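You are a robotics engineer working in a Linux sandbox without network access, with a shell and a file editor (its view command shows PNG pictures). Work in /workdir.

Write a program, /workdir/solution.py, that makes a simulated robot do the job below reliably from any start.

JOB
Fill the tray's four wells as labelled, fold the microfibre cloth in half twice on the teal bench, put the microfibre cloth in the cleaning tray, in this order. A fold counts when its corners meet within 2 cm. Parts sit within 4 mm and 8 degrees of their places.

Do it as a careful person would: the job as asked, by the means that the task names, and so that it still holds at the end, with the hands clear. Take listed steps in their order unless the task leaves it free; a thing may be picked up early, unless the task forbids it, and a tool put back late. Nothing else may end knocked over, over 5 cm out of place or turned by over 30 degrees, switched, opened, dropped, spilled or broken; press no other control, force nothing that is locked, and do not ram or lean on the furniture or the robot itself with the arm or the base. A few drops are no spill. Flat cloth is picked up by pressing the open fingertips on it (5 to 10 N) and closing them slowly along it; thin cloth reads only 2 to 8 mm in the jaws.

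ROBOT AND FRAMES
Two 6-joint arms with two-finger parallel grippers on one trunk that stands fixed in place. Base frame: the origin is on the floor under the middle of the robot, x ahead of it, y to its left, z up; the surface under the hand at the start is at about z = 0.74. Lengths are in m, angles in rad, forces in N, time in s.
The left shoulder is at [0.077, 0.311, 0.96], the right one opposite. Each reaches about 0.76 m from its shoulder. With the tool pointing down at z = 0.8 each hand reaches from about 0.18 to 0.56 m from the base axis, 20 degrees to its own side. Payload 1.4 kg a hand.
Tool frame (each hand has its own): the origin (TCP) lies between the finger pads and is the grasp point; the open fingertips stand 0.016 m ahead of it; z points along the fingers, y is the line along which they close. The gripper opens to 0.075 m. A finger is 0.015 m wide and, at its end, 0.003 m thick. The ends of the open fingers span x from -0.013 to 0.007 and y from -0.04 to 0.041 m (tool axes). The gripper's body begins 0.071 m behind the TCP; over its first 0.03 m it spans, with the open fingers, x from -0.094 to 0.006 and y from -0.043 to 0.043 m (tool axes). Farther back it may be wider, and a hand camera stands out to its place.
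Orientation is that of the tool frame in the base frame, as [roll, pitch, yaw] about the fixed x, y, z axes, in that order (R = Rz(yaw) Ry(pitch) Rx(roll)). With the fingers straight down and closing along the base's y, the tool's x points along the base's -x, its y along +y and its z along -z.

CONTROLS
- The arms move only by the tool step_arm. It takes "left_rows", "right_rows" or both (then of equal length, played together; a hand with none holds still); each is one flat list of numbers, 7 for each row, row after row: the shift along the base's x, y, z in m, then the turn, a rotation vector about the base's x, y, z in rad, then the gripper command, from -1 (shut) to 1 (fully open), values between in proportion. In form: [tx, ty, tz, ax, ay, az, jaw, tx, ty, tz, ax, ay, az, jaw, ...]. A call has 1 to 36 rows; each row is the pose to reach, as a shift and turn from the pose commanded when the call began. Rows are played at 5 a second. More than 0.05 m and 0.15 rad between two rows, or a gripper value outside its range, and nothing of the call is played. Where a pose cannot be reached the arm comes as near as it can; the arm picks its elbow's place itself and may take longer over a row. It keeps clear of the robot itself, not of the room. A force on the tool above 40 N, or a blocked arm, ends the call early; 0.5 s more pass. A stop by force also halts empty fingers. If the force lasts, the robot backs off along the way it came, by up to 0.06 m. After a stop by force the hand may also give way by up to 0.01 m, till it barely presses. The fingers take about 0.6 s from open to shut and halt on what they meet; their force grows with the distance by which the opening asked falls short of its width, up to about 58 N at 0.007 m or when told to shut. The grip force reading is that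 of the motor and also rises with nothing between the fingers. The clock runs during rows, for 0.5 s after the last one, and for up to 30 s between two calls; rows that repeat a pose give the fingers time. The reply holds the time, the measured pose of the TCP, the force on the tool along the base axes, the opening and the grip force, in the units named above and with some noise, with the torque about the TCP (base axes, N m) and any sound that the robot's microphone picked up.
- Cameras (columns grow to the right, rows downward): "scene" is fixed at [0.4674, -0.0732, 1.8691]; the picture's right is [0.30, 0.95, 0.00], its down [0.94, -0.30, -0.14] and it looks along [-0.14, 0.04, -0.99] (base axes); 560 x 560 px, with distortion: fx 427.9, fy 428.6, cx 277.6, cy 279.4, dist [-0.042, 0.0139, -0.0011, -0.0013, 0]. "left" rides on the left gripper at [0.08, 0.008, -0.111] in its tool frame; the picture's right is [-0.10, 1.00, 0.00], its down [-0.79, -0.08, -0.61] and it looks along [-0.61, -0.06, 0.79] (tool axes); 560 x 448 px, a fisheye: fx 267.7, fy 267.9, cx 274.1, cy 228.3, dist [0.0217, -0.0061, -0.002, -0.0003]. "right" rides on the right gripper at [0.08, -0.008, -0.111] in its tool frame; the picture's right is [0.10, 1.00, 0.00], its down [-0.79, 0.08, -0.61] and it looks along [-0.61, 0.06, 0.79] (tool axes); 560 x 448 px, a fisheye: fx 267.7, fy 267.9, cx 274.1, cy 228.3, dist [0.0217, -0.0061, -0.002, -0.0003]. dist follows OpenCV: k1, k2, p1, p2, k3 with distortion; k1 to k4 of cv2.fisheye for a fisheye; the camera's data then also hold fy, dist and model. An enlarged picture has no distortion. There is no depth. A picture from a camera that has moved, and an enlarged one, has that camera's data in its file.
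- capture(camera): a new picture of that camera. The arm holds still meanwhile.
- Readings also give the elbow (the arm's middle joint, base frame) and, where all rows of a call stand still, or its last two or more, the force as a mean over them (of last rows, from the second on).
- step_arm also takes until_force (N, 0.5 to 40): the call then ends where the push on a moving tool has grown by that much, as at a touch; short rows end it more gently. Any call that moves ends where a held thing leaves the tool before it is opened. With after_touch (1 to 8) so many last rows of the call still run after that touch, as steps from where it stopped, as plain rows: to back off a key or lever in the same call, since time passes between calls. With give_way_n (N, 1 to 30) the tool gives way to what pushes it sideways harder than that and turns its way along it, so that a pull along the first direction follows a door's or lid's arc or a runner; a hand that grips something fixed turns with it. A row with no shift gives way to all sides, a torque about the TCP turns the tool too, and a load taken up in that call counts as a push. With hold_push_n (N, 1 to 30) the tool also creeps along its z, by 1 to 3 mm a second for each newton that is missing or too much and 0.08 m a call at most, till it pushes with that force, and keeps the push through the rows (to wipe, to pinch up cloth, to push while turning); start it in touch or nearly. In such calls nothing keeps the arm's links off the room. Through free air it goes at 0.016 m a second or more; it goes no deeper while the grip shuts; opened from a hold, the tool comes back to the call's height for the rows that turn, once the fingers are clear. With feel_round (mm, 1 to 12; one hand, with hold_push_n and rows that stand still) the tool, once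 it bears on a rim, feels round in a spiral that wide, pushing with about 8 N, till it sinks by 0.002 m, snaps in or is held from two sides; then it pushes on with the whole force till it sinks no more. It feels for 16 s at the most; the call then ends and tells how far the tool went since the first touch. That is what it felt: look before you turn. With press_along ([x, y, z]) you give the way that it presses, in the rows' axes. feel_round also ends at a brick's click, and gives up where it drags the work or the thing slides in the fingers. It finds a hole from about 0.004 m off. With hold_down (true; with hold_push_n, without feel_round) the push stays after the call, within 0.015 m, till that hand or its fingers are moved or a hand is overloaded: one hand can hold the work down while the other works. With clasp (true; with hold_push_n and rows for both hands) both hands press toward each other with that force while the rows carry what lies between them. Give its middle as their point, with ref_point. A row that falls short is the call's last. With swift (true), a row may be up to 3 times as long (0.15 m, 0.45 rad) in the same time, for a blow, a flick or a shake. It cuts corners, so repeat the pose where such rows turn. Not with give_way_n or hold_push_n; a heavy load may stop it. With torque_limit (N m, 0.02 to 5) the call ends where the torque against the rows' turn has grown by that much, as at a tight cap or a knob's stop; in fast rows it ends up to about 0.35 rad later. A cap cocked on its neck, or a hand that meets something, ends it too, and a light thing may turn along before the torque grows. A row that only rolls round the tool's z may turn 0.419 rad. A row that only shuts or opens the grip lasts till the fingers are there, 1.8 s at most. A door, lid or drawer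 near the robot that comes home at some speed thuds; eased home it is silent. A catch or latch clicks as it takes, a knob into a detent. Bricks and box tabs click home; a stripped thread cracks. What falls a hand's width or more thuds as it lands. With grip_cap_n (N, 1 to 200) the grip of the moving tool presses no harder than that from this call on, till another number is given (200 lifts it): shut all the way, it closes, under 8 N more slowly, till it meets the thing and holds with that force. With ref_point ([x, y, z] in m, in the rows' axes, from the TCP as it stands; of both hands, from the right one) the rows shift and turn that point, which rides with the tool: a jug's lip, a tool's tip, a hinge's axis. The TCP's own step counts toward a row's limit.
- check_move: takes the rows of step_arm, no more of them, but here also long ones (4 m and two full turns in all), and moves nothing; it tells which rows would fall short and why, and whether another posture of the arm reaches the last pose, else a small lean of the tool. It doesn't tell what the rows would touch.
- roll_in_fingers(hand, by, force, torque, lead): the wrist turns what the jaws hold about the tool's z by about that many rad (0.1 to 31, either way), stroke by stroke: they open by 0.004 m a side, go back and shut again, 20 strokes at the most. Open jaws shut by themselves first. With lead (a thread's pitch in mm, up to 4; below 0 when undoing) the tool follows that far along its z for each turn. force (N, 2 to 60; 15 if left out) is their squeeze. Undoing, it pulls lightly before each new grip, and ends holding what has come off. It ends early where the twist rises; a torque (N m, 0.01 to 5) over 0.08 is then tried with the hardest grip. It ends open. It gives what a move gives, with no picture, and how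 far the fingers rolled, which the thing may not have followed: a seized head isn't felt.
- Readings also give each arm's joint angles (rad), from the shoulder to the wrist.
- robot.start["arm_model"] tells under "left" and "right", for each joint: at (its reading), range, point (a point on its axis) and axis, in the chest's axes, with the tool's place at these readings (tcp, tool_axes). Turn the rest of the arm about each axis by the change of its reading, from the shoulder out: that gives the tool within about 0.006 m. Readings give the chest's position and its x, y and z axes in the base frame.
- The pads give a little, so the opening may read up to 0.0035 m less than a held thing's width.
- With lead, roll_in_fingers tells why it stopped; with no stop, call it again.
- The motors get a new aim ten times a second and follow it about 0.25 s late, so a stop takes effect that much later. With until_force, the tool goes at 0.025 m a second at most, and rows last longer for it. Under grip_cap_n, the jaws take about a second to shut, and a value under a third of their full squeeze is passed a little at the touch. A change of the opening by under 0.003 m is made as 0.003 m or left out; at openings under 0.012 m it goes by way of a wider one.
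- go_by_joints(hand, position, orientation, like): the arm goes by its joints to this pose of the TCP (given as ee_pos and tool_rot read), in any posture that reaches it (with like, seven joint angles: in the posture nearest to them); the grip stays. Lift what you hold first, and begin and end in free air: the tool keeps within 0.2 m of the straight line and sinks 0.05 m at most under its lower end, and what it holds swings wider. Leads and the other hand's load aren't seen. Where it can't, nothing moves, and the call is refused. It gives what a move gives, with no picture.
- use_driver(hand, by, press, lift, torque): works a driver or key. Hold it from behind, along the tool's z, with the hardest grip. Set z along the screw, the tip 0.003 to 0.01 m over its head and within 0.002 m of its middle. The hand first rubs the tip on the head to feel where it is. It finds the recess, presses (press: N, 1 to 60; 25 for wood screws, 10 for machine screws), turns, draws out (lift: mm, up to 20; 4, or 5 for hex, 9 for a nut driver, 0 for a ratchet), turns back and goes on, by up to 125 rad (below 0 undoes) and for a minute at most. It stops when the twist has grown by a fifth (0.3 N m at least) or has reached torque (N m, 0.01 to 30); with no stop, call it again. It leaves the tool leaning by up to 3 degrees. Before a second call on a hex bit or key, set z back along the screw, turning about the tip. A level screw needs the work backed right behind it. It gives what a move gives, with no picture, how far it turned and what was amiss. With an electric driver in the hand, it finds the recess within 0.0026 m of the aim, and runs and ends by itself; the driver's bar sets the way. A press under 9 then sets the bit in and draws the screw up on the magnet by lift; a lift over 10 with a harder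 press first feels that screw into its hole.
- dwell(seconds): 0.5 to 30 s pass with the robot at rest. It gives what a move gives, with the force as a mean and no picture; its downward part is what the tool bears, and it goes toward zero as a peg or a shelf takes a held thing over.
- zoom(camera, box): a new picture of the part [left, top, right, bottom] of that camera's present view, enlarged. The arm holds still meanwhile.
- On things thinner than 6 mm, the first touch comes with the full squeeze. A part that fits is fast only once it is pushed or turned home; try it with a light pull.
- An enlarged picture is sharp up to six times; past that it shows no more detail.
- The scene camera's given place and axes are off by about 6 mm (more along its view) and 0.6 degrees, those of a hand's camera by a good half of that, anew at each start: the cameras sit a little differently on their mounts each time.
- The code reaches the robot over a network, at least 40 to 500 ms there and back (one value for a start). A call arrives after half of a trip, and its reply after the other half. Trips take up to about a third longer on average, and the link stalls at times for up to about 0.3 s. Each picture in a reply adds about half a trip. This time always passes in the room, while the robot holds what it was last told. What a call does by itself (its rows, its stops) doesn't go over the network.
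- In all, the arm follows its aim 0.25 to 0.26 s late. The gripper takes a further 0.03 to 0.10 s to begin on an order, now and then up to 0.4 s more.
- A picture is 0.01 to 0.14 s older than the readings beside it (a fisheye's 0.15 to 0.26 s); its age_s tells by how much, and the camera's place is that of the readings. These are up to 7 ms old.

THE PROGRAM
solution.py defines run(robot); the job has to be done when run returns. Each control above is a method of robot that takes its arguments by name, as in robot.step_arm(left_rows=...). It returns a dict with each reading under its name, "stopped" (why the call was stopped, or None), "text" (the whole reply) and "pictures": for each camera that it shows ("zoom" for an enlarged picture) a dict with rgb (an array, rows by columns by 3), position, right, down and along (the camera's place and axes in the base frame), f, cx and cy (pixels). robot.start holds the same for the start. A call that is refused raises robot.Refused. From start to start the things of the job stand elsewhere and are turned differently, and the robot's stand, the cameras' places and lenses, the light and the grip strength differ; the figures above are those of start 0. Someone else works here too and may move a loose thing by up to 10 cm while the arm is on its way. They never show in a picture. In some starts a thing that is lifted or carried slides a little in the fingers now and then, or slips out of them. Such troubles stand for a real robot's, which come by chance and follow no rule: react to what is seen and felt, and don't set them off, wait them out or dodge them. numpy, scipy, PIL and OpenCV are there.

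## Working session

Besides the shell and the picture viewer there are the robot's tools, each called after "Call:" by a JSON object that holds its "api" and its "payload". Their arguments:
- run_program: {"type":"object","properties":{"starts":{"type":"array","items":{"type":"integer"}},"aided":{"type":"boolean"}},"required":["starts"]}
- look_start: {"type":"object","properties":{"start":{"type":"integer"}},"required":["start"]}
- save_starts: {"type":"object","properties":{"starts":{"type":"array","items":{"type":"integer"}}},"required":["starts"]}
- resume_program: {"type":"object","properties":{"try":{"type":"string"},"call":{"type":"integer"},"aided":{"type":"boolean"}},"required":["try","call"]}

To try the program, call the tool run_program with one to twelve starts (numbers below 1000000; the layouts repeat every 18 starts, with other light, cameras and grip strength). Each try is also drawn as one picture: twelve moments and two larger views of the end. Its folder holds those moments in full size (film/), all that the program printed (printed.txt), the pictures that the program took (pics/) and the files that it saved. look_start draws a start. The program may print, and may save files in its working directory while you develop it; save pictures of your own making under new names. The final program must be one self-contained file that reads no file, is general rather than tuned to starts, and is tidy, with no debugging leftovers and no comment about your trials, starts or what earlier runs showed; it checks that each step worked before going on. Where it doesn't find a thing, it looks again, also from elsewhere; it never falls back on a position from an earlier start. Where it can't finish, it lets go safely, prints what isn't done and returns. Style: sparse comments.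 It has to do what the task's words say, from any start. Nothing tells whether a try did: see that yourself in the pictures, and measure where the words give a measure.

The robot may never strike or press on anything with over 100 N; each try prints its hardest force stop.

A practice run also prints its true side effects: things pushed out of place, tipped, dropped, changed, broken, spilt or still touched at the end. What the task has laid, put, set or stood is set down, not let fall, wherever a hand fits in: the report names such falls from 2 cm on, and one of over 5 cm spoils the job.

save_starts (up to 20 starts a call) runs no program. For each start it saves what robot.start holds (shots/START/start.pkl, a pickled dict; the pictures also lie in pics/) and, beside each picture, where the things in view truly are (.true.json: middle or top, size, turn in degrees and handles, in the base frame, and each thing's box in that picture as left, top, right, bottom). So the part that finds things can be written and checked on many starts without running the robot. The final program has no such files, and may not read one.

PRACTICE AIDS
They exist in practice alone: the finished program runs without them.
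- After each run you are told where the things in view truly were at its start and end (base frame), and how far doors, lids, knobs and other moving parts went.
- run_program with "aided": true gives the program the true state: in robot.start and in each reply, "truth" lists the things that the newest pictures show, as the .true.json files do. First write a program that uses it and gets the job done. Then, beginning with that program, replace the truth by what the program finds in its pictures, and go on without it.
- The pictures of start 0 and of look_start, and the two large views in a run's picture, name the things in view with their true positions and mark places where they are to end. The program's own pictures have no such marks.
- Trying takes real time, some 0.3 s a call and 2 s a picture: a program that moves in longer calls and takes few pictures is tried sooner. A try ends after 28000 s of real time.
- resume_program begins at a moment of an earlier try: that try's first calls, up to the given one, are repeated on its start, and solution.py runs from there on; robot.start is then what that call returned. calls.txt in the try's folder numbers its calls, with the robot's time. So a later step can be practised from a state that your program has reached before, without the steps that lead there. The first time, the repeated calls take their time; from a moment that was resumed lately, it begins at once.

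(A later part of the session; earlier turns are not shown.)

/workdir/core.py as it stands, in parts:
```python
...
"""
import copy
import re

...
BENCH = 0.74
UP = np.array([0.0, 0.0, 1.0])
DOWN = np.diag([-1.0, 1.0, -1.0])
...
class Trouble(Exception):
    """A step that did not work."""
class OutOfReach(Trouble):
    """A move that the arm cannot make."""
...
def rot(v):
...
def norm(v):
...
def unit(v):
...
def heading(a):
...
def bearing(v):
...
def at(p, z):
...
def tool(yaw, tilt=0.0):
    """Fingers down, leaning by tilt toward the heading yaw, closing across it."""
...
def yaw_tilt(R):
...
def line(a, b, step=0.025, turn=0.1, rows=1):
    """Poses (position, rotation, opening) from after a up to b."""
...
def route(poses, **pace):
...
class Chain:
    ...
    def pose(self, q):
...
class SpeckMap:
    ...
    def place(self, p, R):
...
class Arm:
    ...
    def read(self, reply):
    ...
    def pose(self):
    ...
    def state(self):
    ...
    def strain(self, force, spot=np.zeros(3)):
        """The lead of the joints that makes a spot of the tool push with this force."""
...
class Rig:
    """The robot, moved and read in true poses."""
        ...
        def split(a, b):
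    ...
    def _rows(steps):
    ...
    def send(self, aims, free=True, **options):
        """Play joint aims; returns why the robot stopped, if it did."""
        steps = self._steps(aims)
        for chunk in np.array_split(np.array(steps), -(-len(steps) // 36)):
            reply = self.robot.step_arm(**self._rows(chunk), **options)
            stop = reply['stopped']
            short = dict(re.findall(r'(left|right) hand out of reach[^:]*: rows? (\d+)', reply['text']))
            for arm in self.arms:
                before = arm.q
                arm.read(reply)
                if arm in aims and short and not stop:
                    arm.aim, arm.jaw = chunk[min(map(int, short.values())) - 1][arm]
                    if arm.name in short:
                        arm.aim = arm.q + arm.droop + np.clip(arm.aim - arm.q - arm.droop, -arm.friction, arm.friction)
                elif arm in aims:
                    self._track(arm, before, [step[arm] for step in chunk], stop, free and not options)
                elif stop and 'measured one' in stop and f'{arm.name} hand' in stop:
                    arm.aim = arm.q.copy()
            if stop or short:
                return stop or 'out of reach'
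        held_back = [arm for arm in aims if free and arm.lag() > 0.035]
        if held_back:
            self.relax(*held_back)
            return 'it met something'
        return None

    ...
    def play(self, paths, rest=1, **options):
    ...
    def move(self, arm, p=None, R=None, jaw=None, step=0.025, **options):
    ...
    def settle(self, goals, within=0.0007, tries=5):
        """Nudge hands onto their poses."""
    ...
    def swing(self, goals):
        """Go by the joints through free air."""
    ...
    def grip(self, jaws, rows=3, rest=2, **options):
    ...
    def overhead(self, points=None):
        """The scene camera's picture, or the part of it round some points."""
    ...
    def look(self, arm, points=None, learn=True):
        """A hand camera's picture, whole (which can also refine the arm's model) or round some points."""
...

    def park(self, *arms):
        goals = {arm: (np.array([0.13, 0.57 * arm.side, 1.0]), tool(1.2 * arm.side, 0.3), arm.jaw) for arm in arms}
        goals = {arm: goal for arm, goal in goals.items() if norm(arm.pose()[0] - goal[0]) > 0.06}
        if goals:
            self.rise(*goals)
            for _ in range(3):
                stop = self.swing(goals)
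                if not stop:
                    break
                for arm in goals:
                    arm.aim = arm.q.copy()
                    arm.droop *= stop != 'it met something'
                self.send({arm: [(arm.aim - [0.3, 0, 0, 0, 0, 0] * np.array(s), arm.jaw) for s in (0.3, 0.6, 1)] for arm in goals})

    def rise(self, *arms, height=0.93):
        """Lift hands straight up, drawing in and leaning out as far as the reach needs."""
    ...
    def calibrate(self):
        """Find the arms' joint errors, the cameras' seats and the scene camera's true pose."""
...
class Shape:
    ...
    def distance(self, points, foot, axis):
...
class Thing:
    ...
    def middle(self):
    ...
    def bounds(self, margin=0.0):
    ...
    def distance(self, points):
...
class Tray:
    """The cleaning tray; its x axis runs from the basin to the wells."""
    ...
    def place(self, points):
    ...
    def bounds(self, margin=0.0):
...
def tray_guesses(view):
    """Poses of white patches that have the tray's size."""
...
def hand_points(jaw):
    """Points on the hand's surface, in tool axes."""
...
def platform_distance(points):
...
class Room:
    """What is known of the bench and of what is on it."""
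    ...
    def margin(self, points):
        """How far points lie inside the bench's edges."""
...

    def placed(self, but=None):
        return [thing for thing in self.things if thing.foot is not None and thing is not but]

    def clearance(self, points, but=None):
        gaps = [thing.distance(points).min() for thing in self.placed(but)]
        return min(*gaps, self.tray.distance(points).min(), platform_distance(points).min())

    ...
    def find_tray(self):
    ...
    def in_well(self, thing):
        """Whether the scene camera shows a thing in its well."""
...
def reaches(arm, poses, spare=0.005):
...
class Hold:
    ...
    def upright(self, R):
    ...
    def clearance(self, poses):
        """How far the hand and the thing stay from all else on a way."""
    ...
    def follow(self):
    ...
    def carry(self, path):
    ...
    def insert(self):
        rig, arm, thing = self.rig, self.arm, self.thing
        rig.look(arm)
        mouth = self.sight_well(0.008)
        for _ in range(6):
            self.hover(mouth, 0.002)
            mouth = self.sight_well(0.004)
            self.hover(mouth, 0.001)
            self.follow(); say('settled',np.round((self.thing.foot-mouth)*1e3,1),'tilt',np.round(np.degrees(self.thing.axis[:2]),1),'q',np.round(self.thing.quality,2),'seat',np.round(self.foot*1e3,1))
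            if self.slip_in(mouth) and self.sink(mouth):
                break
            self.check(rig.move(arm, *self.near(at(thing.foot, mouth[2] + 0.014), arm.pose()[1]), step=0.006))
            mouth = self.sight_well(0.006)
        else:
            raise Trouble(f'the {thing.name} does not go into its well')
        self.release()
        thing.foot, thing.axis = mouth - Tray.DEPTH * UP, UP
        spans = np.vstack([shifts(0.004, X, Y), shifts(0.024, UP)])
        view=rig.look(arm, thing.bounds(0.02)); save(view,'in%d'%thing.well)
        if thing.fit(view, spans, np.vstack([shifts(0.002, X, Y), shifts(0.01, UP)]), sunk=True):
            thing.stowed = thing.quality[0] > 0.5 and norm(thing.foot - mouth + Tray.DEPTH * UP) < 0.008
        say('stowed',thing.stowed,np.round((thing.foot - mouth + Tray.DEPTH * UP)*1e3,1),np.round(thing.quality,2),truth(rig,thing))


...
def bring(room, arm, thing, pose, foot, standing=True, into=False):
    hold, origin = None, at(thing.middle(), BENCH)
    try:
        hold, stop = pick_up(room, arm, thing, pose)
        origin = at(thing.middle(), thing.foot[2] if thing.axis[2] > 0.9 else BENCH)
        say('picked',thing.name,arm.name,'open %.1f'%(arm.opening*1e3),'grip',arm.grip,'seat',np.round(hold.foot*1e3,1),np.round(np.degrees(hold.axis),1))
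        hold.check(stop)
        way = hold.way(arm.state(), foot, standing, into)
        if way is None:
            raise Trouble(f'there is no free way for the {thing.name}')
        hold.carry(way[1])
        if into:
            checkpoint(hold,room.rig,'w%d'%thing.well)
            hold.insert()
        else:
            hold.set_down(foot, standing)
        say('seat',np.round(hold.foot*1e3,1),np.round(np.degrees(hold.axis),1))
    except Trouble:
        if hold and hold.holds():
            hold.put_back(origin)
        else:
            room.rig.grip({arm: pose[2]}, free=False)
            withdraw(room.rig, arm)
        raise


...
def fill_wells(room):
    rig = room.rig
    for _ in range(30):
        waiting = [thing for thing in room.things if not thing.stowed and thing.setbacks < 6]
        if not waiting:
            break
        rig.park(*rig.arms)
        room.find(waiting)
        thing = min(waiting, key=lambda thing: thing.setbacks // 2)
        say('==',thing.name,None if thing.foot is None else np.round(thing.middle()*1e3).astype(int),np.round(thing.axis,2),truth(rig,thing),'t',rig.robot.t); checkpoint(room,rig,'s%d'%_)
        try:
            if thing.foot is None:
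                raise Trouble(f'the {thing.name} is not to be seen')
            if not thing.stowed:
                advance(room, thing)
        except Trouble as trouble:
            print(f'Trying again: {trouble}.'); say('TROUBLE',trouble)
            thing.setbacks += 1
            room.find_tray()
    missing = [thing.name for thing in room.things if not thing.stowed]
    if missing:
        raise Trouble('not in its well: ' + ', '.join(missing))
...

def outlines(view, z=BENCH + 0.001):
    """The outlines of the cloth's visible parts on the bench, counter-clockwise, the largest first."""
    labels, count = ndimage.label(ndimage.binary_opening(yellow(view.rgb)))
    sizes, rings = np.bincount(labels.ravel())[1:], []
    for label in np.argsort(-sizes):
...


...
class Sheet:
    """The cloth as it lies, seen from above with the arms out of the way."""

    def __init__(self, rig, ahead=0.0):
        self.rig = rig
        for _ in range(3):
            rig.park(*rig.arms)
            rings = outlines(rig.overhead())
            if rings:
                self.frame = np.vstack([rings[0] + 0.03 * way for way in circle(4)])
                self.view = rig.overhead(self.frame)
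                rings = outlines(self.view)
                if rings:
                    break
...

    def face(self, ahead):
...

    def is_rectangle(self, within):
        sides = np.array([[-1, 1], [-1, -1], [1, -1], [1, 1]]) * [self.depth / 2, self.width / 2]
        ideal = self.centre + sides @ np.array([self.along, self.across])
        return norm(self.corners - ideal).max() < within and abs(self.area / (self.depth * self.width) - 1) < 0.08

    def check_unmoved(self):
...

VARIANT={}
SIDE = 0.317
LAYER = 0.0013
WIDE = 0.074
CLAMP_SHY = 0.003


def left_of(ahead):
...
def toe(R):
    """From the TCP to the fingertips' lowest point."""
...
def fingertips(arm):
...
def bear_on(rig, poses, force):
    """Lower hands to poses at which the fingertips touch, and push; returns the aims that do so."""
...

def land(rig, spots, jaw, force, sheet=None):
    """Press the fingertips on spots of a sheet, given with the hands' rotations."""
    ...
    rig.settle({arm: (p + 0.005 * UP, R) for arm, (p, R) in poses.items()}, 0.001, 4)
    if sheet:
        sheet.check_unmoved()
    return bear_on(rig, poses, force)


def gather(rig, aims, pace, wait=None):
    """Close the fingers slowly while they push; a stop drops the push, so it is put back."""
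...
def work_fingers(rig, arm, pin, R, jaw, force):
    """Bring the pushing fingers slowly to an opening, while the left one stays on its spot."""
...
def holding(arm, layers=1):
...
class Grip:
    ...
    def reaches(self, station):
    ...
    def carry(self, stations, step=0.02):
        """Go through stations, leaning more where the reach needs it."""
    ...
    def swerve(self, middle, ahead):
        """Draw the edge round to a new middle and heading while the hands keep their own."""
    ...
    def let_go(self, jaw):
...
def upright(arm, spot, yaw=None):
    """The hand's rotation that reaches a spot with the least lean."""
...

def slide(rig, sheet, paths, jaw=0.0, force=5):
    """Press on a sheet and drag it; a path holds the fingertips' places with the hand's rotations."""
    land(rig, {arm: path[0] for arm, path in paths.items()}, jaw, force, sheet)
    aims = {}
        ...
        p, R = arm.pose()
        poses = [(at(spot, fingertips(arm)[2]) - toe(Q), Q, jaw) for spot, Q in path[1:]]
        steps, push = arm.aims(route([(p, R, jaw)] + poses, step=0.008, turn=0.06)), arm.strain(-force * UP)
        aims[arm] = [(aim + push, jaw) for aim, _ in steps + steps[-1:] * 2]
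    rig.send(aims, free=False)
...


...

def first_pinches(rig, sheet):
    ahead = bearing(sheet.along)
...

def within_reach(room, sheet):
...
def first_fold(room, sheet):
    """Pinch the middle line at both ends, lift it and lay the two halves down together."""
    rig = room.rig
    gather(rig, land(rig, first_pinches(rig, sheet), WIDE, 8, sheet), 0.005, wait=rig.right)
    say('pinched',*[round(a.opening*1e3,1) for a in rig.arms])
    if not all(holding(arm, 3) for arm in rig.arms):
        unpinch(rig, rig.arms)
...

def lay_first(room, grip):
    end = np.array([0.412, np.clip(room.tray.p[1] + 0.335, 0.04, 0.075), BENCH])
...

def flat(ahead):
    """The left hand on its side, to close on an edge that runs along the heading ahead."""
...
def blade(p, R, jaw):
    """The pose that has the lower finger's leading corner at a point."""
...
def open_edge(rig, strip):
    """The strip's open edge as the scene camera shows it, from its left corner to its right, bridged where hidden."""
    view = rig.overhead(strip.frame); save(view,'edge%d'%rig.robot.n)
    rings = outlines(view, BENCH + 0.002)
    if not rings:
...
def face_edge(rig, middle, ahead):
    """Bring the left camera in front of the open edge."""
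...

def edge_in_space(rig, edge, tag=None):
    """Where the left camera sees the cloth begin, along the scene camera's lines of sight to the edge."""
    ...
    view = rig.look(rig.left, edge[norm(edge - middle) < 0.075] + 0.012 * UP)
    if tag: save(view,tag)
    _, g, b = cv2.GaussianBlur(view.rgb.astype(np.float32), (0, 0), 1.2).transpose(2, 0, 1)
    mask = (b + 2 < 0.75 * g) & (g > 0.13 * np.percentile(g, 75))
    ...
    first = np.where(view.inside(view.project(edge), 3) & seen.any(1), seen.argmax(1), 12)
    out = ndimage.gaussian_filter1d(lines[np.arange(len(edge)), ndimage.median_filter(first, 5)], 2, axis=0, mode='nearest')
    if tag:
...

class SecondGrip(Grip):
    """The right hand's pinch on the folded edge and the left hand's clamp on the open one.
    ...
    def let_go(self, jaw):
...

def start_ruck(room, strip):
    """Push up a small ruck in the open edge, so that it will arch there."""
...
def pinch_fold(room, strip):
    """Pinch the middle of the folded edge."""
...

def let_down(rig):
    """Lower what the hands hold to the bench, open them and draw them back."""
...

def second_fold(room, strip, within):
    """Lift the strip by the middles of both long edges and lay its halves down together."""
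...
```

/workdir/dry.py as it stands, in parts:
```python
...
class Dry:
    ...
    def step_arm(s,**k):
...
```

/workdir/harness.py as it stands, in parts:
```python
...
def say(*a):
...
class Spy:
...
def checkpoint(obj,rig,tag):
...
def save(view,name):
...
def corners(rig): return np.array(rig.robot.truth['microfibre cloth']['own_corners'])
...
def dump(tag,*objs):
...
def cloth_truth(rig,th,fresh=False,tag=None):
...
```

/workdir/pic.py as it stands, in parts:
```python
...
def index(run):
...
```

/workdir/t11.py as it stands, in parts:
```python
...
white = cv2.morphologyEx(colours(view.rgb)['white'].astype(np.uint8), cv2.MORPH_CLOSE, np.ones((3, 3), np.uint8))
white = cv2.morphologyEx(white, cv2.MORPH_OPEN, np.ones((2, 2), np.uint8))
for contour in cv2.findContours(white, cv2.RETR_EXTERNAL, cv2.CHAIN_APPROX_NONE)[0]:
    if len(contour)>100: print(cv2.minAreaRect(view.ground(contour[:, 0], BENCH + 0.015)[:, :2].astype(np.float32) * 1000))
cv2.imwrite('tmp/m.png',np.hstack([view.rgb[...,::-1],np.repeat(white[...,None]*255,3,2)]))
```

```bash
cd /workdir && cp -r src src_bak163 && python - <<'EOF'
import re
s=open('src/70_fold.py').read()
def rep(a,b,n=1):
    global s
    assert s.count(a)>=1,a
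    s=s.replace(a,b) if n==0 else s.replace(a,b,n)
def cut(a,b,new=''):
    global s
    i=s.index(a); j=s.index(b,i) if b else len(s)
    s=s[:i]+new+s[j:]
rep("VARIANT={}\n","")
rep("CLAMP_SHY = 0.003\n","STRIP_HEADING = 1.19\n")
rep("def land(rig, spots, jaw, force, sheet=None):","def land(rig, sheet, spots, jaw, force):")
rep("    if sheet:\n        sheet.check_unmoved()\n","    sheet.check_unmoved()\n")
rep("land(rig, {arm: path[0] for arm, path in paths.items()}, jaw, force, sheet)","land(rig, sheet, {arm: path[0] for arm, path in paths.items()}, 0.0, force)")
rep("def slide(rig, sheet, paths, jaw=0.0, force=5):","def slide(rig, sheet, paths, force=5):")
rep("""        poses = [(at(spot, fingertips(arm)[2]) - toe(Q), Q, jaw) for spot, Q in path[1:]]
        steps, push = arm.aims(route([(p, R, jaw)] + poses, step=0.008, turn=0.06)), arm.strain(-force * UP)
        aims[arm] = [(aim + push, jaw) for aim, _ in steps + steps[-1:] * 2]""",
"""        steps = arm.aims(line((p, R, 0.0), (at(goal, fingertips(arm)[2]) - toe(Q), Q, 0.0), 0.008, 0.06))
        push = arm.strain(-force * UP)
        aims[arm] = [(aim + push, 0.0) for aim, _ in steps + steps[-1:] * 2]""")
cut("def slide(","def first_pinches(",'''def slide(rig, sheet, strokes):
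    """Press on a sheet and drag it; a stroke holds the fingertips' first and last place and the hand's rotation."""
    land(rig, sheet, {arm: (spot, R) for arm, (spot, _, R) in strokes.items()}, 0.0, 5)
    aims = {}
    for arm, (_, goal, R) in strokes.items():
        steps = arm.aims(line(arm.state(), (at(goal, fingertips(arm)[2]) - toe(R), R, 0.0), 0.008, 0.06))
        push = arm.strain(-5 * UP)
        aims[arm] = [(aim + push, 0.0) for aim, _ in steps + steps[-1:] * 2]
    rig.send(aims, free=False)
    rig.rise(*strokes)


def draw_near(room, sheet):
    """Slide the open cloth with two fingertips to where both hands reach its sides."""
    goal = np.array([0.45, np.clip(sheet.centre[1], room.tray.p[1] + 0.31, 0.08), 0])
    shift, strokes = at(goal - sheet.centre, 0), {}
    for arm, corner in zip(room.rig.arms, sheet.corners):
        spots = at(corner - 0.03 * arm.side * sheet.across, BENCH + LAYER) + np.arange(0.03, 0.2, 0.005)[:, None] * sheet.along
        spot = next((p for p in spots if room.margin(p + shift) > 0.02 and (p + shift)[0] > 0.29), spots[-1])
        strokes[arm] = spot, spot + shift + 0.007 * unit(shift), upright(arm, spot)
    slide(room.rig, sheet, strokes)


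def spread(rig, sheet, centre, ahead):
    """Pull a sheet's ends apart, so that it lies round a centre and faces a heading."""
    ends = sheet.corners[[0, 3]].mean(0), sheet.corners[[1, 2]].mean(0)
    way, strokes = unit(ends[0] - ends[1]), {}
    for arm, end in zip(rig.arms, ends):
        spot = at(end - arm.side * 0.03 * way, BENCH + 2 * LAYER)
        goal = at(centre + arm.side * (SIDE / 2 - 0.022) * left_of(ahead), spot[2])
        R = upright(arm, spot, min(ahead - 0.3, 0.95)) if arm is rig.left else upright(arm, goal)
        strokes[arm] = spot, goal, R
    slide(rig, sheet, strokes)


''')
rep("gather(rig, land(rig, first_pinches(rig, sheet), WIDE, 8, sheet), 0.005, wait=rig.right)","gather(rig, land(rig, sheet, first_pinches(rig, sheet), WIDE, 8), 0.005, wait=rig.right)")
rep("    say('pinched',*[round(a.opening*1e3,1) for a in rig.arms])\n","    say('pinched',*[round(a.opening*1e3,1) for a in rig.arms]) #dev\n")
cut("def lay_first(","def flat(",'''def strip_place(room):
    """Where the once-folded cloth is to lie."""
    return np.array([0.472, np.clip(room.tray.p[1] + 0.34, 0.045, 0.08), BENCH])


def lay_first(room, grip):
    end = strip_place(room) - [0.06, 0.005, 0]
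    lay = [np.r_[end + run * heading(0.8) + height * UP, 0.8, 0.65]
           for run, height in ((0.2, 0.155), (0.195, 0.128), (0.12, 0.103), (0, 0.014))]
    grip.carry(lay[:1])
    grip.carry(lay[1:], 0.012)
    grip.swerve(end + [0.04, -0.04, 0.012], STRIP_HEADING)
    grip.let_go(0.03)


''')
rep("    view = rig.overhead(strip.frame); save(view,'edge%d'%rig.robot.n)\n","    view = rig.overhead(strip.frame)\n")
rep("def edge_in_space(rig, edge, tag=None):","def edge_in_space(rig, edge):")
rep("    if tag: save(view,tag)\n","")
cut("    out = ndimage.gaussian_filter1d(","class SecondGrip(",'''    return ndimage.gaussian_filter1d(lines[np.arange(len(edge)), ndimage.median_filter(first, 5)], 2, axis=0, mode='nearest')


class Arch:
    """The raised open edge: its crest's distance from its middle, and the place where the clamp goes under it."""

    def __init__(self, edge):
        way, heights = unit(edge[-1] - edge[0]), edge[:, 2] - BENCH
        run = (edge - (edge[0] + edge[-1]) / 2) @ way
        self.ahead, self.span = bearing(way), norm(edge[-1] - edge[0])
        self.crest = np.average(run, weights=np.maximum(heights - heights.max() / 2, 1e-9))
        self.height, self.headroom = heights.max(), heights[np.abs(run - 0.005) < 0.011].min()
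        self.spot = at(edge[np.abs(run + 0.003).argmin()], BENCH + max(self.headroom - 0.011, 0.005))
        say('arch sep %d crest %.1f apex %d high %d clear %d'%(self.span*1e3,self.crest*1e3,run[heights.argmax()]*1e3,self.height*1e3,self.headroom*1e3)) #dev

    def is_even(self, leeway):
        """Only a low arch at the middle has both layers' middles over one another."""
        return abs(self.crest - 0.002) < 0.007 + leeway and self.span > SIDE - 0.044 - 3 * leeway


''')
cut("def start_ruck(","def let_down(",'''def pinch_fold(rig, strip, beyond):
    """Pinch the folded edge, a little beyond its middle."""
    spot = at(strip.centre - (strip.depth / 2 - 0.02) * strip.along - beyond * strip.across, BENCH + 2 * LAYER)
    gather(rig, land(rig, strip, {rig.right: (spot, tool(bearing(strip.along), 0.6))}, WIDE, 9), 0.012)
    say('pinched',round(rig.right.opening*1e3,1),'aim %.1f'%(beyond*1e3)) #dev


def raise_arch(rig, strip, leeway):
    """Lift the pinch until the open edge arches enough for a finger, or arches badly."""
    arm = rig.right
    p, R = arm.pose()
    for height in np.arange(0.028, 0.075, 0.0035):
        if rig.move(arm, p + height * UP, R, 0.0, step=0.008) or not holding(arm, 3):
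            raise Trouble('the fingers missed the cloth')
        rig.park(rig.left)
        edge = open_edge(rig, strip)
        say('lift',round(height*1e3),int(norm(edge[-1]-edge[0])*1e3)) #dev
        if norm(edge[-1] - edge[0]) < SIDE - 0.03:
            face_edge(rig, strip.centre + strip.depth / 2 * strip.along, bearing(-strip.across))
            arch = Arch(edge_in_space(rig, edge))
            if arch.headroom > 0.012 or arch.height > 0.025 and not arch.is_even(leeway):
                return arch
    raise Trouble('the open edge does not rise')


def clamp_edge(rig, strip, arch, leeway):
    """Clamp both layers of the open edge at its middle, and lift them."""
    arm, spot = rig.left, at(arch.spot, BENCH + 0.005)
    for turn in arch.ahead + np.arange(0, 0.9, 0.03):
        R, into = flat(turn), -left_of(turn)
        if reaches(arm, [blade(spot + z * UP + run * into, R, WIDE) for z in (0, 0.06) for run in (-0.04, 0.02)], 0.003):
            break
    else:
        raise OutOfReach('the left hand cannot reach the open edge')
    rig.swing({arm: blade(spot - 0.035 * into + 0.05 * UP, R, WIDE)})
    rig.move(arm, *blade(spot - 0.025 * into + 0.004 * UP, R, WIDE), step=0.015)
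    rig.settle({arm: blade(spot - 0.015 * into, R, WIDE)}, 0.001, 3)
    rig.move(arm, *blade(spot + 0.016 * into, R, WIDE), step=0.006)
    top = arch.spot + 0.016 * into
    rig.move(arm, *blade(top, R, WIDE), step=0.006)
    for _ in range(3):
        jaw = arm.opening
        if not rig.play({arm: [blade(top, R, jaw * max(0, 1 - k / 8)) for k in range(1, 11)]}, free=False):
            break
    rig.move(arm, *blade(at(top, max(top[2] + 0.015, BENCH + 0.06)), R, 0.0), step=0.008)
    if arm.opening < 0.002:
        raise Trouble('the fingers missed the open edge')
    edge, (p, R) = open_edge(rig, strip), arm.pose()
    chord = edge[-1] - edge[0]
    off = (edge[0] + chord / 2 - p - R @ [0.008, 0, 0.001]) @ unit(chord) - 0.003
    say('level off %.1f chord %d open %.1f'%(off*1e3,norm(chord)*1e3,arm.opening*1e3)) #dev
    if norm(chord) > 0.235 and abs(off) > 0.009 + leeway:
        raise Trouble('the clamp is not on the middle of the open edge')


''')
cut("def second_fold(",None,'''@contextlib.contextmanager
def attempt(rig):
    """A step on the cloth; if it fails, the cloth is laid down for another try."""
    try:
        yield
    except (Trouble, ValueError) as trouble:
        print(f'Trying again: {trouble}.')
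        say('AGAIN',trouble,traceback.format_exc()[-500:] if not isinstance(trouble,Trouble) else '') #dev
        let_down(rig)


def fold_once(room):
    rig = room.rig
    for _ in range(9):
        sheet = Sheet(rig)
        tell('sheet',sheet) #dev
        if sheet.folds():
            return
        with attempt(rig):
            if sheet.depth < SIDE - 0.032:
                spread(rig, sheet, sheet.centre, bearing(sheet.face(np.pi / 2).along))
            elif within_reach(room, sheet):
                first_fold(room, sheet)
            else:
                draw_near(room, sheet)
    raise Trouble('the first fold does not come about')


def beyond(value, slack, most):
    """What a number or vector has beyond some slack, up to a limit."""
    size = np.linalg.norm(value)
    return value * np.clip(size - slack, 0, most) / (size + 1e-12)


def straightened(room):
    """The folded cloth, pulled straight in its place if it is still a strip."""
    for tries_left in range(4, -1, -1):
        strip = Sheet(room.rig, STRIP_HEADING)
        tell('strip',strip) #dev
        near_left, near_right, far_right, far_left = strip.corners
        straight = min(norm(far_left - far_right), norm(near_left - near_right) + 0.008) > SIDE - 0.012
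        shift, turn = at(strip_place(room) - strip.centre, 0), STRIP_HEADING - bearing(strip.along)
        if strip.folds() == 2 or not tries_left or straight and norm(shift) < 0.035 and abs(turn) < 0.25:
            return strip
        with attempt(room.rig):
            spread(room.rig, strip, strip.centre + beyond(shift, 0.012, 0.06), bearing(strip.along) + beyond(turn, 0.12, 0.3))


def lay_second(room, grip):
    """Level the two grips, lift the strip and lay its halves down together."""
    room.rig.play({arm: line(arm.state(), pose, 0.01, rows=6) for arm, pose in grip.poses(grip.station).items()})
    ends = np.array([0.34, 0.06, BENCH]) + np.arange(0, 0.06, 0.002)[:, None] * X
    end = next((p for p in ends if room.margin(p) > 0.052), ends[-1])
    grip.carry([np.r_[at(grip.station, BENCH + 0.15), grip.station[3:]]], 0.015)
    lay = [np.r_[end + run * X + height * UP, 0, lean, swing] for run, height, lean, swing in
           ((0.245, 0.15, 0.1, 0), (0.245, 0.112, 0.1, 0), (0.16, 0.092, 0.2, 0.1), (0.095, 0.055, 0.45, 0.7),
            (0.04, 0.018, 0.75, 1.35), (0, 0.012, 0.8, 1.45))]
    grip.carry(lay[:2])
    grip.carry(lay[2:], 0.012)
    grip.let_go(0.036)


def fold_again(room):
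    """Lift the strip by the middles of both long edges; a try that would fold it askew is broken off."""
    rig, aim = room.rig, 0.0
    strip = straightened(room)
    checkpoint((room,strip),rig,'f1') #dev
    for leeway in (0, 0, 0, 0, 0, 0.001, 0.002, 0.004, 0.008, 0.02):
        if strip.folds() != 1:
            break
        with attempt(rig):
            pinch_fold(rig, strip, aim)
            arch = raise_arch(rig, strip, leeway)
            if not arch.is_even(leeway):
                aim = np.clip(aim - 0.4 * arch.crest, -0.005, 0.005)
                raise Trouble('the open edge does not arch evenly')
            clamp_edge(rig, strip, arch, leeway)
            lay_second(room, SecondGrip(rig, arch.ahead, strip.depth - 0.039))
        strip = straightened(room)
    if strip.folds() != 2:
        raise Trouble('the second fold does not come about')


# ---------------------------------------------------------------- the cloth into the tray

def tow_path(room, start, ahead):
    """The right hand's way into the basin, turning as the packet trails behind it."""
    come = (start - room.tray.p) @ room.tray.R[:, 1]
    stations = [start, start + 0.022 * UP - 0.012 * heading(ahead)]
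    stations += [room.tray.place(Tray.BASIN + [0, y, z]) for y, z in ((0.135, 0.038), (0.06, 0.036), (-0.03, 0.022)) if y < come]
    stations += [room.tray.place(Tray.BASIN + [0, -0.079, 0.005])]
    tail, path = at(start, 0) + 0.11 * heading(ahead), []
    for p, _, _ in route([(station, DOWN, 0) for station in stations], step=0.008):
        way, out = unit(tail - at(p, 0)), unit(at(p - room.rig.right.shoulder, 0))
        tail = at(p, 0) + 0.11 * way
        R = rot(0.15 * np.cross(out, UP)) @ tool(min(bearing(way), bearing(out) + 1.9))
        path.append((p - toe(R), R, 0.0))
    return path


def tow_into_tray(room, packet):
    """Pinch the packet at its last fold, gathering only its closed side, and draw it over the rim into the basin.

    Returns the heading from that fold to the packet's open end.
    """
    rig, arm, ahead = room.rig, room.rig.right, bearing(packet.along)
    along, across = np.array([packet.along, packet.across]) @ (packet.points - packet.centre).T
    nose = np.percentile(along[(np.abs(across + 0.015) < 0.035) & (along < 0)], 70)
    pin, R = at(packet.centre + (nose + 0.014) * packet.along + 0.005 * packet.across, BENCH + 0.003), tool(ahead, 0.15)
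    land(rig, packet, {arm: (pin - 0.03 * R[:, 1], R)}, 0.06, 9)
    work_fingers(rig, arm, pin, R, 0.0, 9)
    say('took %.1f'%(arm.opening*1e3)) #dev
    if arm.opening > 0.002:
        rig.play({arm: tow_path(room, fingertips(arm), ahead)})
        pin, R = at(fingertips(arm), BENCH + Tray.FLOOR + 0.003), arm.pose()[1]
        if holding(arm):
            bear_on(rig, {arm: (pin - toe(R), R)}, 5)
    if holding(arm):
        work_fingers(rig, arm, pin, R, 0.05, 5)
    rig.move(arm, arm.pose()[0] + 0.08 * UP, step=0.01)
    return yaw_tilt(R)[0]


def overhang(room, packet):
    """The shift that would bring the packet wholly into the basin, or into its middle if it is too big."""
    local = ((packet.points - room.tray.place(Tray.BASIN)) @ room.tray.R)[:, :2]
    low, high = local.min(0), local.max(0)
    say('extent',np.round(low*1e3),np.round(high*1e3)) #dev
    sticks_out = np.maximum(high, -low) > Tray.HALF[1] - 0.001
    return room.tray.R[:, :2] @ (-(low + high) / 2 * sticks_out)


def tuck_in(room, packet, shift):
    """Press on the packet and slide it farther into the basin."""
    arm, tray = room.rig.right, room.tray
    spot, goal = (tray.place(Tray.BASIN + np.clip(at((p - tray.place(Tray.BASIN)) @ tray.R, 0.006), -0.065, 0.065))
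                  for p in (packet.centre, packet.centre + 1.15 * shift))
    for yaw in (1.2, 0.6, 0.0):
        R = upright(arm, spot, yaw)
        poses = [(p + h * UP - toe(R), R, 0.0) for p in (spot, goal) for h in (0, 0.05, 0.1)]
        if reaches(arm, poses) and room.clearance(np.vstack([p + hand_points(0) @ R.T for p, _, _ in poses]), tray=False) > 0.015:
            return slide(room.rig, packet, {arm: (spot, goal, R)})
    raise OutOfReach('the right hand cannot reach into the basin')


def stow_cloth(room):
    rig, ahead = room.rig, 0.15
    for tries_left in range(6, -1, -1):
        with contextlib.suppress(Trouble):
            room.find_tray()
        packet = Sheet(rig, ahead, BENCH + 0.006)
        tell('packet',packet) #dev
        shift = overhang(room, packet)
        if norm(shift) < 0.007:
            return
        if not tries_left:
            raise Trouble('the cloth does not go into the basin')
        with attempt(rig):
            if norm(shift) > 0.07:
                ahead = tow_into_tray(room, packet)
            else:
                tuck_in(room, packet, shift)
''')
open('src/70_fold.py','w').write(s)

open('src/80_run.py','w').write('''

# ---------------------------------------------------------------- the job

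def check_wells(room):
    room.find_tray()
    missing = [thing.name for thing in room.things if not room.in_well(thing)]
    if missing:
        raise Trouble('not seen in its well: ' + ', '.join(missing))


def run(robot):
    robot = Spy(robot) #dev
    steps = [(fill_wells, 'filling the wells'), (fold_once, 'the first fold'), (fold_again, 'the second fold'),
             (stow_cloth, 'putting the cloth in the tray'), (check_wells, 'the last check of the wells')]
    rig = Rig(robot)
    try:
        rig.calibrate()
        room = Room(rig)
        room.find_tray()
        while steps:
            steps[0][0](room)
            say('DONE',steps[0][1],'t',robot.t,'call',robot.n); checkpoint(room,rig,steps[0][0].__name__) #dev
            del steps[0]
        print('The job is done.')
    except Exception as trouble:
        say(traceback.format_exc()[-700:]) #dev
        print(f'Stopped: {trouble}. Not done: {", ".join(name for _, name in steps)}.')
        with contextlib.suppress(Trouble):
            let_down(rig)
    with contextlib.suppress(Trouble):
        rig.park(*rig.arms)
''')

def edit(path,pairs):
    t=open(path).read()
    for a,b in pairs:
        assert a in t,(path,a)
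        t=t.replace(a,b,1)
    open(path,'w').write(t)
edit('src/10_base.py',[("import copy\n","import contextlib\nimport copy\n")])
edit('src/30_arm.py',[("""            reply = self.robot.step_arm(**self._rows(chunk), **options)
""","""            try:
                reply = self.robot.step_arm(**self._rows(chunk), **options)
            except self.robot.Refused as refusal:
                raise Trouble(f'a move was refused ({refusal})')
"""),
("""    def park(self, *arms):
        goals = {arm: (np.array([0.13, 0.57 * arm.side, 1.0]), tool(1.2 * arm.side, 0.3), arm.jaw) for arm in arms}
""","""    def park(self, *arms, elsewhere=False):
        \"\"\"Take arms out of the scene camera's way.\"\"\"
        x, y, z, yaw = (0.02, 0.58, 1.05, 1.7) if elsewhere else (0.13, 0.57, 1.0, 1.2)
        goals = {arm: (np.array([x, y * arm.side, z]), tool(yaw * arm.side, 0.3), arm.jaw) for arm in arms}
""")])
edit('src/45_things.py',[("""    white = cv2.morphologyEx(white, cv2.MORPH_OPEN, np.ones((2, 2), np.uint8))
    found = []
    for contour in cv2.findContours(white, cv2.RETR_EXTERNAL, cv2.CHAIN_APPROX_NONE)[0]:
""","""    patches = [cv2.morphologyEx(white, cv2.MORPH_OPEN, np.ones((size, size), np.uint8)) for size in (2, 9, 21)]
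    found = []
    for contour in (c for patch in patches for c in cv2.findContours(patch, cv2.RETR_EXTERNAL, cv2.CHAIN_APPROX_NONE)[0]):
""")])
edit('src/50_room.py',[("""        for _ in range(3):
            self.rig.park(*self.rig.arms)
            for tray in [self.tray] * (self.tray is not None) + tray_guesses(self.rig.overhead())[:4]:""",
"""        for elsewhere in (False, True, False):
            self.rig.park(*self.rig.arms, elsewhere=elsewhere)
            for tray in [self.tray] * (self.tray is not None) + tray_guesses(self.rig.overhead())[:6]:"""),
("""    def clearance(self, points, but=None):
        gaps = [thing.distance(points).min() for thing in self.placed(but)]
        return min(*gaps, self.tray.distance(points).min(), platform_distance(points).min())""",
"""    def clearance(self, points, but=None):
        gaps = [thing.distance(points).min() for thing in [*self.placed(), self.tray] if thing is not but]
        return min(*gaps, platform_distance(points).min())"""),
("""    def placed(self, but=None):
        return [thing for thing in self.things if thing.foot is not None and thing is not but]""",
"""    def placed(self):
        return [thing for thing in self.things if thing.foot is not None]""")])
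edit('src/70_fold.py',[("poses]), tray=False) > 0.015","poses]), tray) > 0.015")])
edit('src/60_sheet.py',[("""    def __init__(self, rig, ahead=0.0):
        self.rig = rig
        for _ in range(3):
            rig.park(*rig.arms)
            rings = outlines(rig.overhead())""","""    def __init__(self, rig, ahead=0.0, z=BENCH + 0.001):
        self.rig = rig
        for elsewhere in (False, True, False):
            rig.park(*rig.arms, elsewhere=elsewhere)
            rings = outlines(rig.overhead(), z)"""),
("""                self.view = rig.overhead(self.frame)
                rings = outlines(self.view)
""","""                rings = outlines(rig.overhead(self.frame), z)
"""),
("def outlines(view, z=BENCH + 0.001):","def outlines(view, z):"),
("""    def is_rectangle(self, within):
        sides = np.array([[-1, 1], [-1, -1], [1, -1], [1, 1]]) * [self.depth / 2, self.width / 2]
        ideal = self.centre + sides @ np.array([self.along, self.across])
        return norm(self.corners - ideal).max() < within and abs(self.area / (self.depth * self.width) - 1) < 0.08
""","""    def folds(self):
        \"\"\"How many times the cloth is folded, going by its size.\"\"\"
        short, long = sorted([self.depth, self.width])
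        return 0 if short > 0.19 else 1 if long > 0.2 or self.area > 0.03 else 2
""")])
t=open('src/55_wells.py').read().split('\n')
out=[]
for l in t:
    st=l.strip(); ind=l[:len(l)-len(l.lstrip())]
    if st.startswith(("say(","dump(","checkpoint(")): out.append(l+' #dev')
    elif st.startswith("self.follow(); say("): out.append(l+' #dev')
    elif st.startswith("view=rig.look(arm, thing.bounds(0.02))"): out.append(ind+"view = rig.look(arm, thing.bounds(0.02))")
    elif st.startswith("view=rig.look("): out.append(l.replace("view=","view = "))
    elif "; say('TROUBLE'" in l: out+= [l.split('; say')[0], ind+"say('TROUBLE',trouble) #dev"]
    else: out.append(l)
open('src/55_wells.py','w').write('\n'.join(out))
EOF
cat >> harness.py <<'EOF'
def tell(tag,s):
    b=np.arctan2(s.along[1],s.along[0])
    say(tag,np.round(s.centre[:2]*1e3),np.round([s.depth*1e3,s.width*1e3,np.degrees(b),s.area*1e3]),'folds',s.folds(),cloth_truth(s.rig,b) if s.rig.robot.truth else '')
EOF
cat > build.sh <<'EOF'
#!/bin/bash
cd /workdir
join() { for f in "$@"; do sed -e :a -e '/^\n*$/{$d;N;ba' -e '}' $f | sed '/./,$!d'; echo; echo; done; }
(join src/10_base.py; echo "from harness import say,save,checkpoint,truth,dump,cloth_truth,corners,rel,tell,Spy,traceback"; join src/[2-8]*.py) > core.py
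join src/[1-8]*.py | grep -v '#dev$' | sed -e :a -e '/^\n*$/{$d;N;ba' -e '}' > final.py
EOF
./build.sh && python -c "import final, core" && python -m pyflakes final.py 2>&1 | head; wc final.py; grep -n "say\|dump\|checkpoint" final.py; python - <<'EOF'
import sys; sys.path.insert(0,'/workdir')
exec(open('/workdir/t11.py').read().split('white =')[0])
for t in tray_guesses(view): print(t.p,np.degrees(bearing(t.R[:,0])))
EOF
```

```text
python3.13: No module named pyflakes
  2278  13832 108304 final.py
[-0.1027 -0.1937  2.0885]
[ 0.3463 -0.3111  0.74  ] 0.5506450533866882
[ 0.3463 -0.3111  0.74  ] -179.44935494661334
```

```bash
cd /workdir && printf "import sys; sys.path.insert(0,'/workdir')\nfrom core import *\n" > solution.py
```

```text
(no output)
```

Call:
{"api": "run_program", "payload": {"starts": [400,401,402,406], "aided": true}}

```text
start 400: the program ran to its end; ended at 802 s after 455 calls; force stops 0; side effects: ct tray is still touched; ct blower is still touched; ct bottle is still touched; picture: runs/164_start400/film.png
truly, at the start (base frame, m): air blower middle [0.396, 0.413, 0.792], turned -144.0 degrees; screen cleaner middle [0.246, 0.412, 0.794], turned 70.0 degrees; dust brush middle [0.322, 0.306, 0.781], turned 153.0 degrees; swab tube middle [0.263, 0.275, 0.779], turned -58.0 degrees; microfibre cloth middle [0.447, 0.114, 0.742], its own corners [[0.288, 0.27, 0.741], [0.288, -0.043, 0.741], [0.607, -0.039, 0.741], [0.604, 0.266, 0.741]], 98% lying open; teal bench top [0.498, -0.225, 0.74], turned -90.0 degrees; tray top [0.313, -0.215, 0.744], turned -90.0 degrees; cleaning tray middle [0.35, -0.215, 0.754], turned -90.0 degrees
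truly, at the end (base frame, m): air blower middle [0.137, -0.609, 1.018], turned 152.0 degrees; screen cleaner middle [0.081, -0.615, 1.018], turned 175.0 degrees; dust brush middle [0.029, -0.615, 1.006], turned -30.0 degrees; swab tube middle [-0.014, -0.616, 1.003], turned 139.0 degrees; microfibre cloth middle [0.443, 0.114, 0.741], its own corners [[0.287, 0.274, 0.741], [0.284, -0.045, 0.741], [0.603, -0.039, 0.741], [0.601, 0.265, 0.741]], 97% lying open; teal bench top [0.498, -0.225, 0.74], turned -90.0 degrees; tray top [0.058, -0.461, 0.991], turned -177.0 degrees; cleaning tray middle [0.06, -0.499, 0.995], turned -177.0 degrees; bridge bar middle [0.214, -0.615, 0.745], turned -90.0 degrees; white phone middle [0.283, -0.49, 0.745], turned -90.0 degrees; green pad middle [0.423, -0.45, 0.744], turned 0.0 degrees; red pad middle [0.423, -0.78, 0.744], turned 0.0 degrees
Trying again: the air blower does not sit in the fingers.
Trying again: the air blower does not sit in the fingers.
Trying again: the air blower does not sit in the fingers.
Trying again: the air blower does not sit in the fingers.
Trying again: the tray is no longer where it was.
Stopped: the tray is not to be seen. Not done: filling the wells, the first fold, the second fold, putting the cloth in the tray, the last check of the wells.

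start 401: the program ran to its end; ended at 779 s after 349 calls; force stops 0; side effects: ct swabs is still touched; picture: runs/164_start401/film.png
truly, at the start (base frame, m): air blower middle [0.613, 0.305, 0.792], turned -54.0 degrees; screen cleaner middle [0.427, 0.417, 0.794], turned 116.0 degrees; dust brush middle [0.452, 0.228, 0.781], turned 15.0 degrees; swab tube middle [0.479, 0.302, 0.779], turned -125.0 degrees; microfibre cloth middle [0.51, 0.041, 0.742], its own corners [[0.321, 0.159, 0.741], [0.388, -0.146, 0.741], [0.699, -0.074, 0.741], [0.63, 0.223, 0.741]], 99% lying open; teal bench top [0.598, -0.275, 0.74], turned -90.0 degrees; tray top [0.413, -0.265, 0.744], turned -90.0 degrees; cleaning tray middle [0.45, -0.265, 0.754], turned -90.0 degrees
truly, at the end (base frame, m): air blower middle [0.559, -0.193, 0.796], turned -144.0 degrees; screen cleaner middle [0.56, -0.25, 0.798], turned 68.0 degrees; dust brush middle [0.559, -0.302, 0.785], turned -75.0 degrees; swab tube middle [0.087, 0.094, 0.149], turned 100.0 degrees; microfibre cloth middle [0.507, 0.028, 0.743], its own corners [[0.324, 0.068, 0.741], [0.388, -0.146, 0.741], [0.699, -0.071, 0.741], [0.591, 0.228, 0.741]], 88% lying open; teal bench top [0.598, -0.275, 0.74], turned -90.0 degrees; tray top [0.412, -0.265, 0.744], turned -90.0 degrees; bridge bar middle [0.314, -0.665, 0.745], turned -90.0 degrees; thumb nut middle [0.37, -0.665, 0.747], turned 0.0 degrees; white phone middle [0.383, -0.54, 0.745], turned -90.0 degrees; thumb nut middle [0.428, -0.665, 0.747], turned 0.0 degrees; pressure plate middle [0.383, -0.79, 0.748], turned -90.0 degrees
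Trying again: the swab tube is not in the hand.
Trying again: no hand can take the swab tube.
Trying again: the screen cleaner does not sit in the fingers.
Trying again: no hand can take the swab tube.
Trying again: no hand can take the swab tube.
Trying again: no hand can take the swab tube.
Trying again: no hand can take the swab tube.
Stopped: not in its well: swab tube. Not done: filling the wells, the first fold, the second fold, putting the cloth in the tray, the last check of the wells.

start 402: the program ran to its end; ended at 722 s after 397 calls; force stops 0; side effects: ct brush on the floor; picture: runs/164_start402/film.png
truly, at the start (base frame, m): air blower middle [0.38, 0.306, 0.792], turned -129.0 degrees; screen cleaner middle [0.459, 0.304, 0.794], turned 128.0 degrees; dust brush middle [0.71, 0.327, 0.781], turned -9.0 degrees; swab tube middle [0.42, 0.187, 0.779], turned -81.0 degrees; microfibre cloth middle [0.552, 0.0, 0.742], its own corners [[0.376, 0.137, 0.741], [0.412, -0.174, 0.741], [0.728, -0.134, 0.741], [0.69, 0.169, 0.741]], 99% lying open; teal bench top [0.648, -0.325, 0.74], turned -90.0 degrees; tray top [0.463, -0.315, 0.744], turned -90.0 degrees; cleaning tray middle [0.5, -0.315, 0.754], turned -90.0 degrees
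truly, at the end (base frame, m): air blower middle [0.399, -0.074, 0.761], turned -113.0 degrees; screen cleaner middle [0.609, -0.3, 0.798], turned 36.0 degrees; swab tube middle [0.61, -0.395, 0.783], turned -141.0 degrees; microfibre cloth middle [0.552, 0.0, 0.742], its own corners [[0.376, 0.137, 0.741], [0.412, -0.174, 0.741], [0.728, -0.134, 0.741], [0.69, 0.169, 0.741]], 99% lying open; teal bench top [0.648, -0.325, 0.74], turned -90.0 degrees; tray top [0.463, -0.315, 0.744], turned -90.0 degrees; bridge bar middle [0.364, -0.715, 0.745], turned -90.0 degrees; white phone middle [0.433, -0.59, 0.745], turned -90.0 degrees; thumb nut middle [0.42, -0.715, 0.747], turned 0.0 degrees
Trying again: the dust brush is no longer where it was.
Trying again: the dust brush is no longer where it was.
Trying again: no hand can take the air blower.
Trying again: no hand can take the air blower.
Trying again: the dust brush is no longer where it was.
Trying again: the dust brush is no longer where it was.
Trying again: no hand can take the air blower.
Trying again: no hand can take the air blower.
Trying again: the dust brush is no longer where it was.
Trying again: the dust brush is no longer where it was.
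Trying again: no hand can take the air blower.
Trying again: no hand can take the air blower.
Stopped: not in its well: dust brush, air blower. Not done: filling the wells, the first fold, the second fold, putting the cloth in the tray, the last check of the wells.

start 406: the program ran to its end; ended at 782 s after 408 calls; force stops 3, the hardest at 40 N; side effects: none; picture: runs/164_start406/film.png
truly, at the start (base frame, m): air blower middle [0.205, 0.399, 0.792], turned -126.0 degrees; screen cleaner middle [0.426, 0.351, 0.794], turned -79.0 degrees; dust brush middle [0.328, 0.337, 0.781], turned 8.0 degrees; swab tube middle [0.248, 0.232, 0.779], turned -112.0 degrees; microfibre cloth middle [0.441, 0.057, 0.742], its own corners [[0.249, 0.17, 0.741], [0.324, -0.133, 0.741], [0.633, -0.053, 0.741], [0.557, 0.242, 0.741]], 99% lying open; teal bench top [0.498, -0.275, 0.74], turned -90.0 degrees; tray top [0.313, -0.265, 0.744], turned -90.0 degrees; cleaning tray middle [0.35, -0.265, 0.754], turned -90.0 degrees
truly, at the end (base frame, m): air blower middle [0.382, -0.035, 0.794], turned -88.0 degrees; screen cleaner middle [0.46, -0.249, 0.798], turned -174.0 degrees; dust brush middle [0.459, -0.302, 0.785], turned -91.0 degrees; swab tube middle [0.459, -0.345, 0.783], turned 157.0 degrees; microfibre cloth middle [0.449, 0.023, 0.745], its own corners [[0.256, 0.079, 0.741], [0.331, -0.137, 0.741], [0.636, -0.072, 0.741], [0.53, 0.225, 0.741]], 88% lying open; tray top [0.313, -0.265, 0.744], turned -90.0 degrees; bridge bar middle [0.214, -0.665, 0.745], turned -90.0 degrees; white phone middle [0.283, -0.54, 0.745], turned -90.0 degrees; thumb nut middle [0.27, -0.665, 0.747], turned 0.0 degrees; thumb nut middle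 [0.328, -0.665, 0.747], turned 0.0 degrees; pressure plate middle [0.283, -0.79, 0.748], turned -90.0 degrees; green pad middle [0.423, -0.5, 0.744], turned 0.0 degrees
Trying again: the air blower does not sit in the fingers.
Trying again: the hand was stopped: stopped in row 1 (right hand): the force on the tool passed its limit at 40 N (the readings are from after the stop); the commanded pose is now the measured one.
Trying again: the screen cleaner does not sit in the fingers.
Trying again: the hand was stopped: stopped in row 1 (right hand): the force on the tool passed its limit at 40 N (the readings are from after the stop); the commanded pose is now the measured one.
Trying again: the hand was stopped: stopped in row 1 (right hand): the force on the tool passed its limit at 40 N (the readings are from after the stop); the commanded pose is now the measured one.
Trying again: the air blower does not sit in the fingers.
Trying again: the air blower does not sit in the fingers.
Stopped: not in its well: air blower. Not done: filling the wells, the first fold, the second fold, putting the cloth in the tray, the last check of the wells.
```

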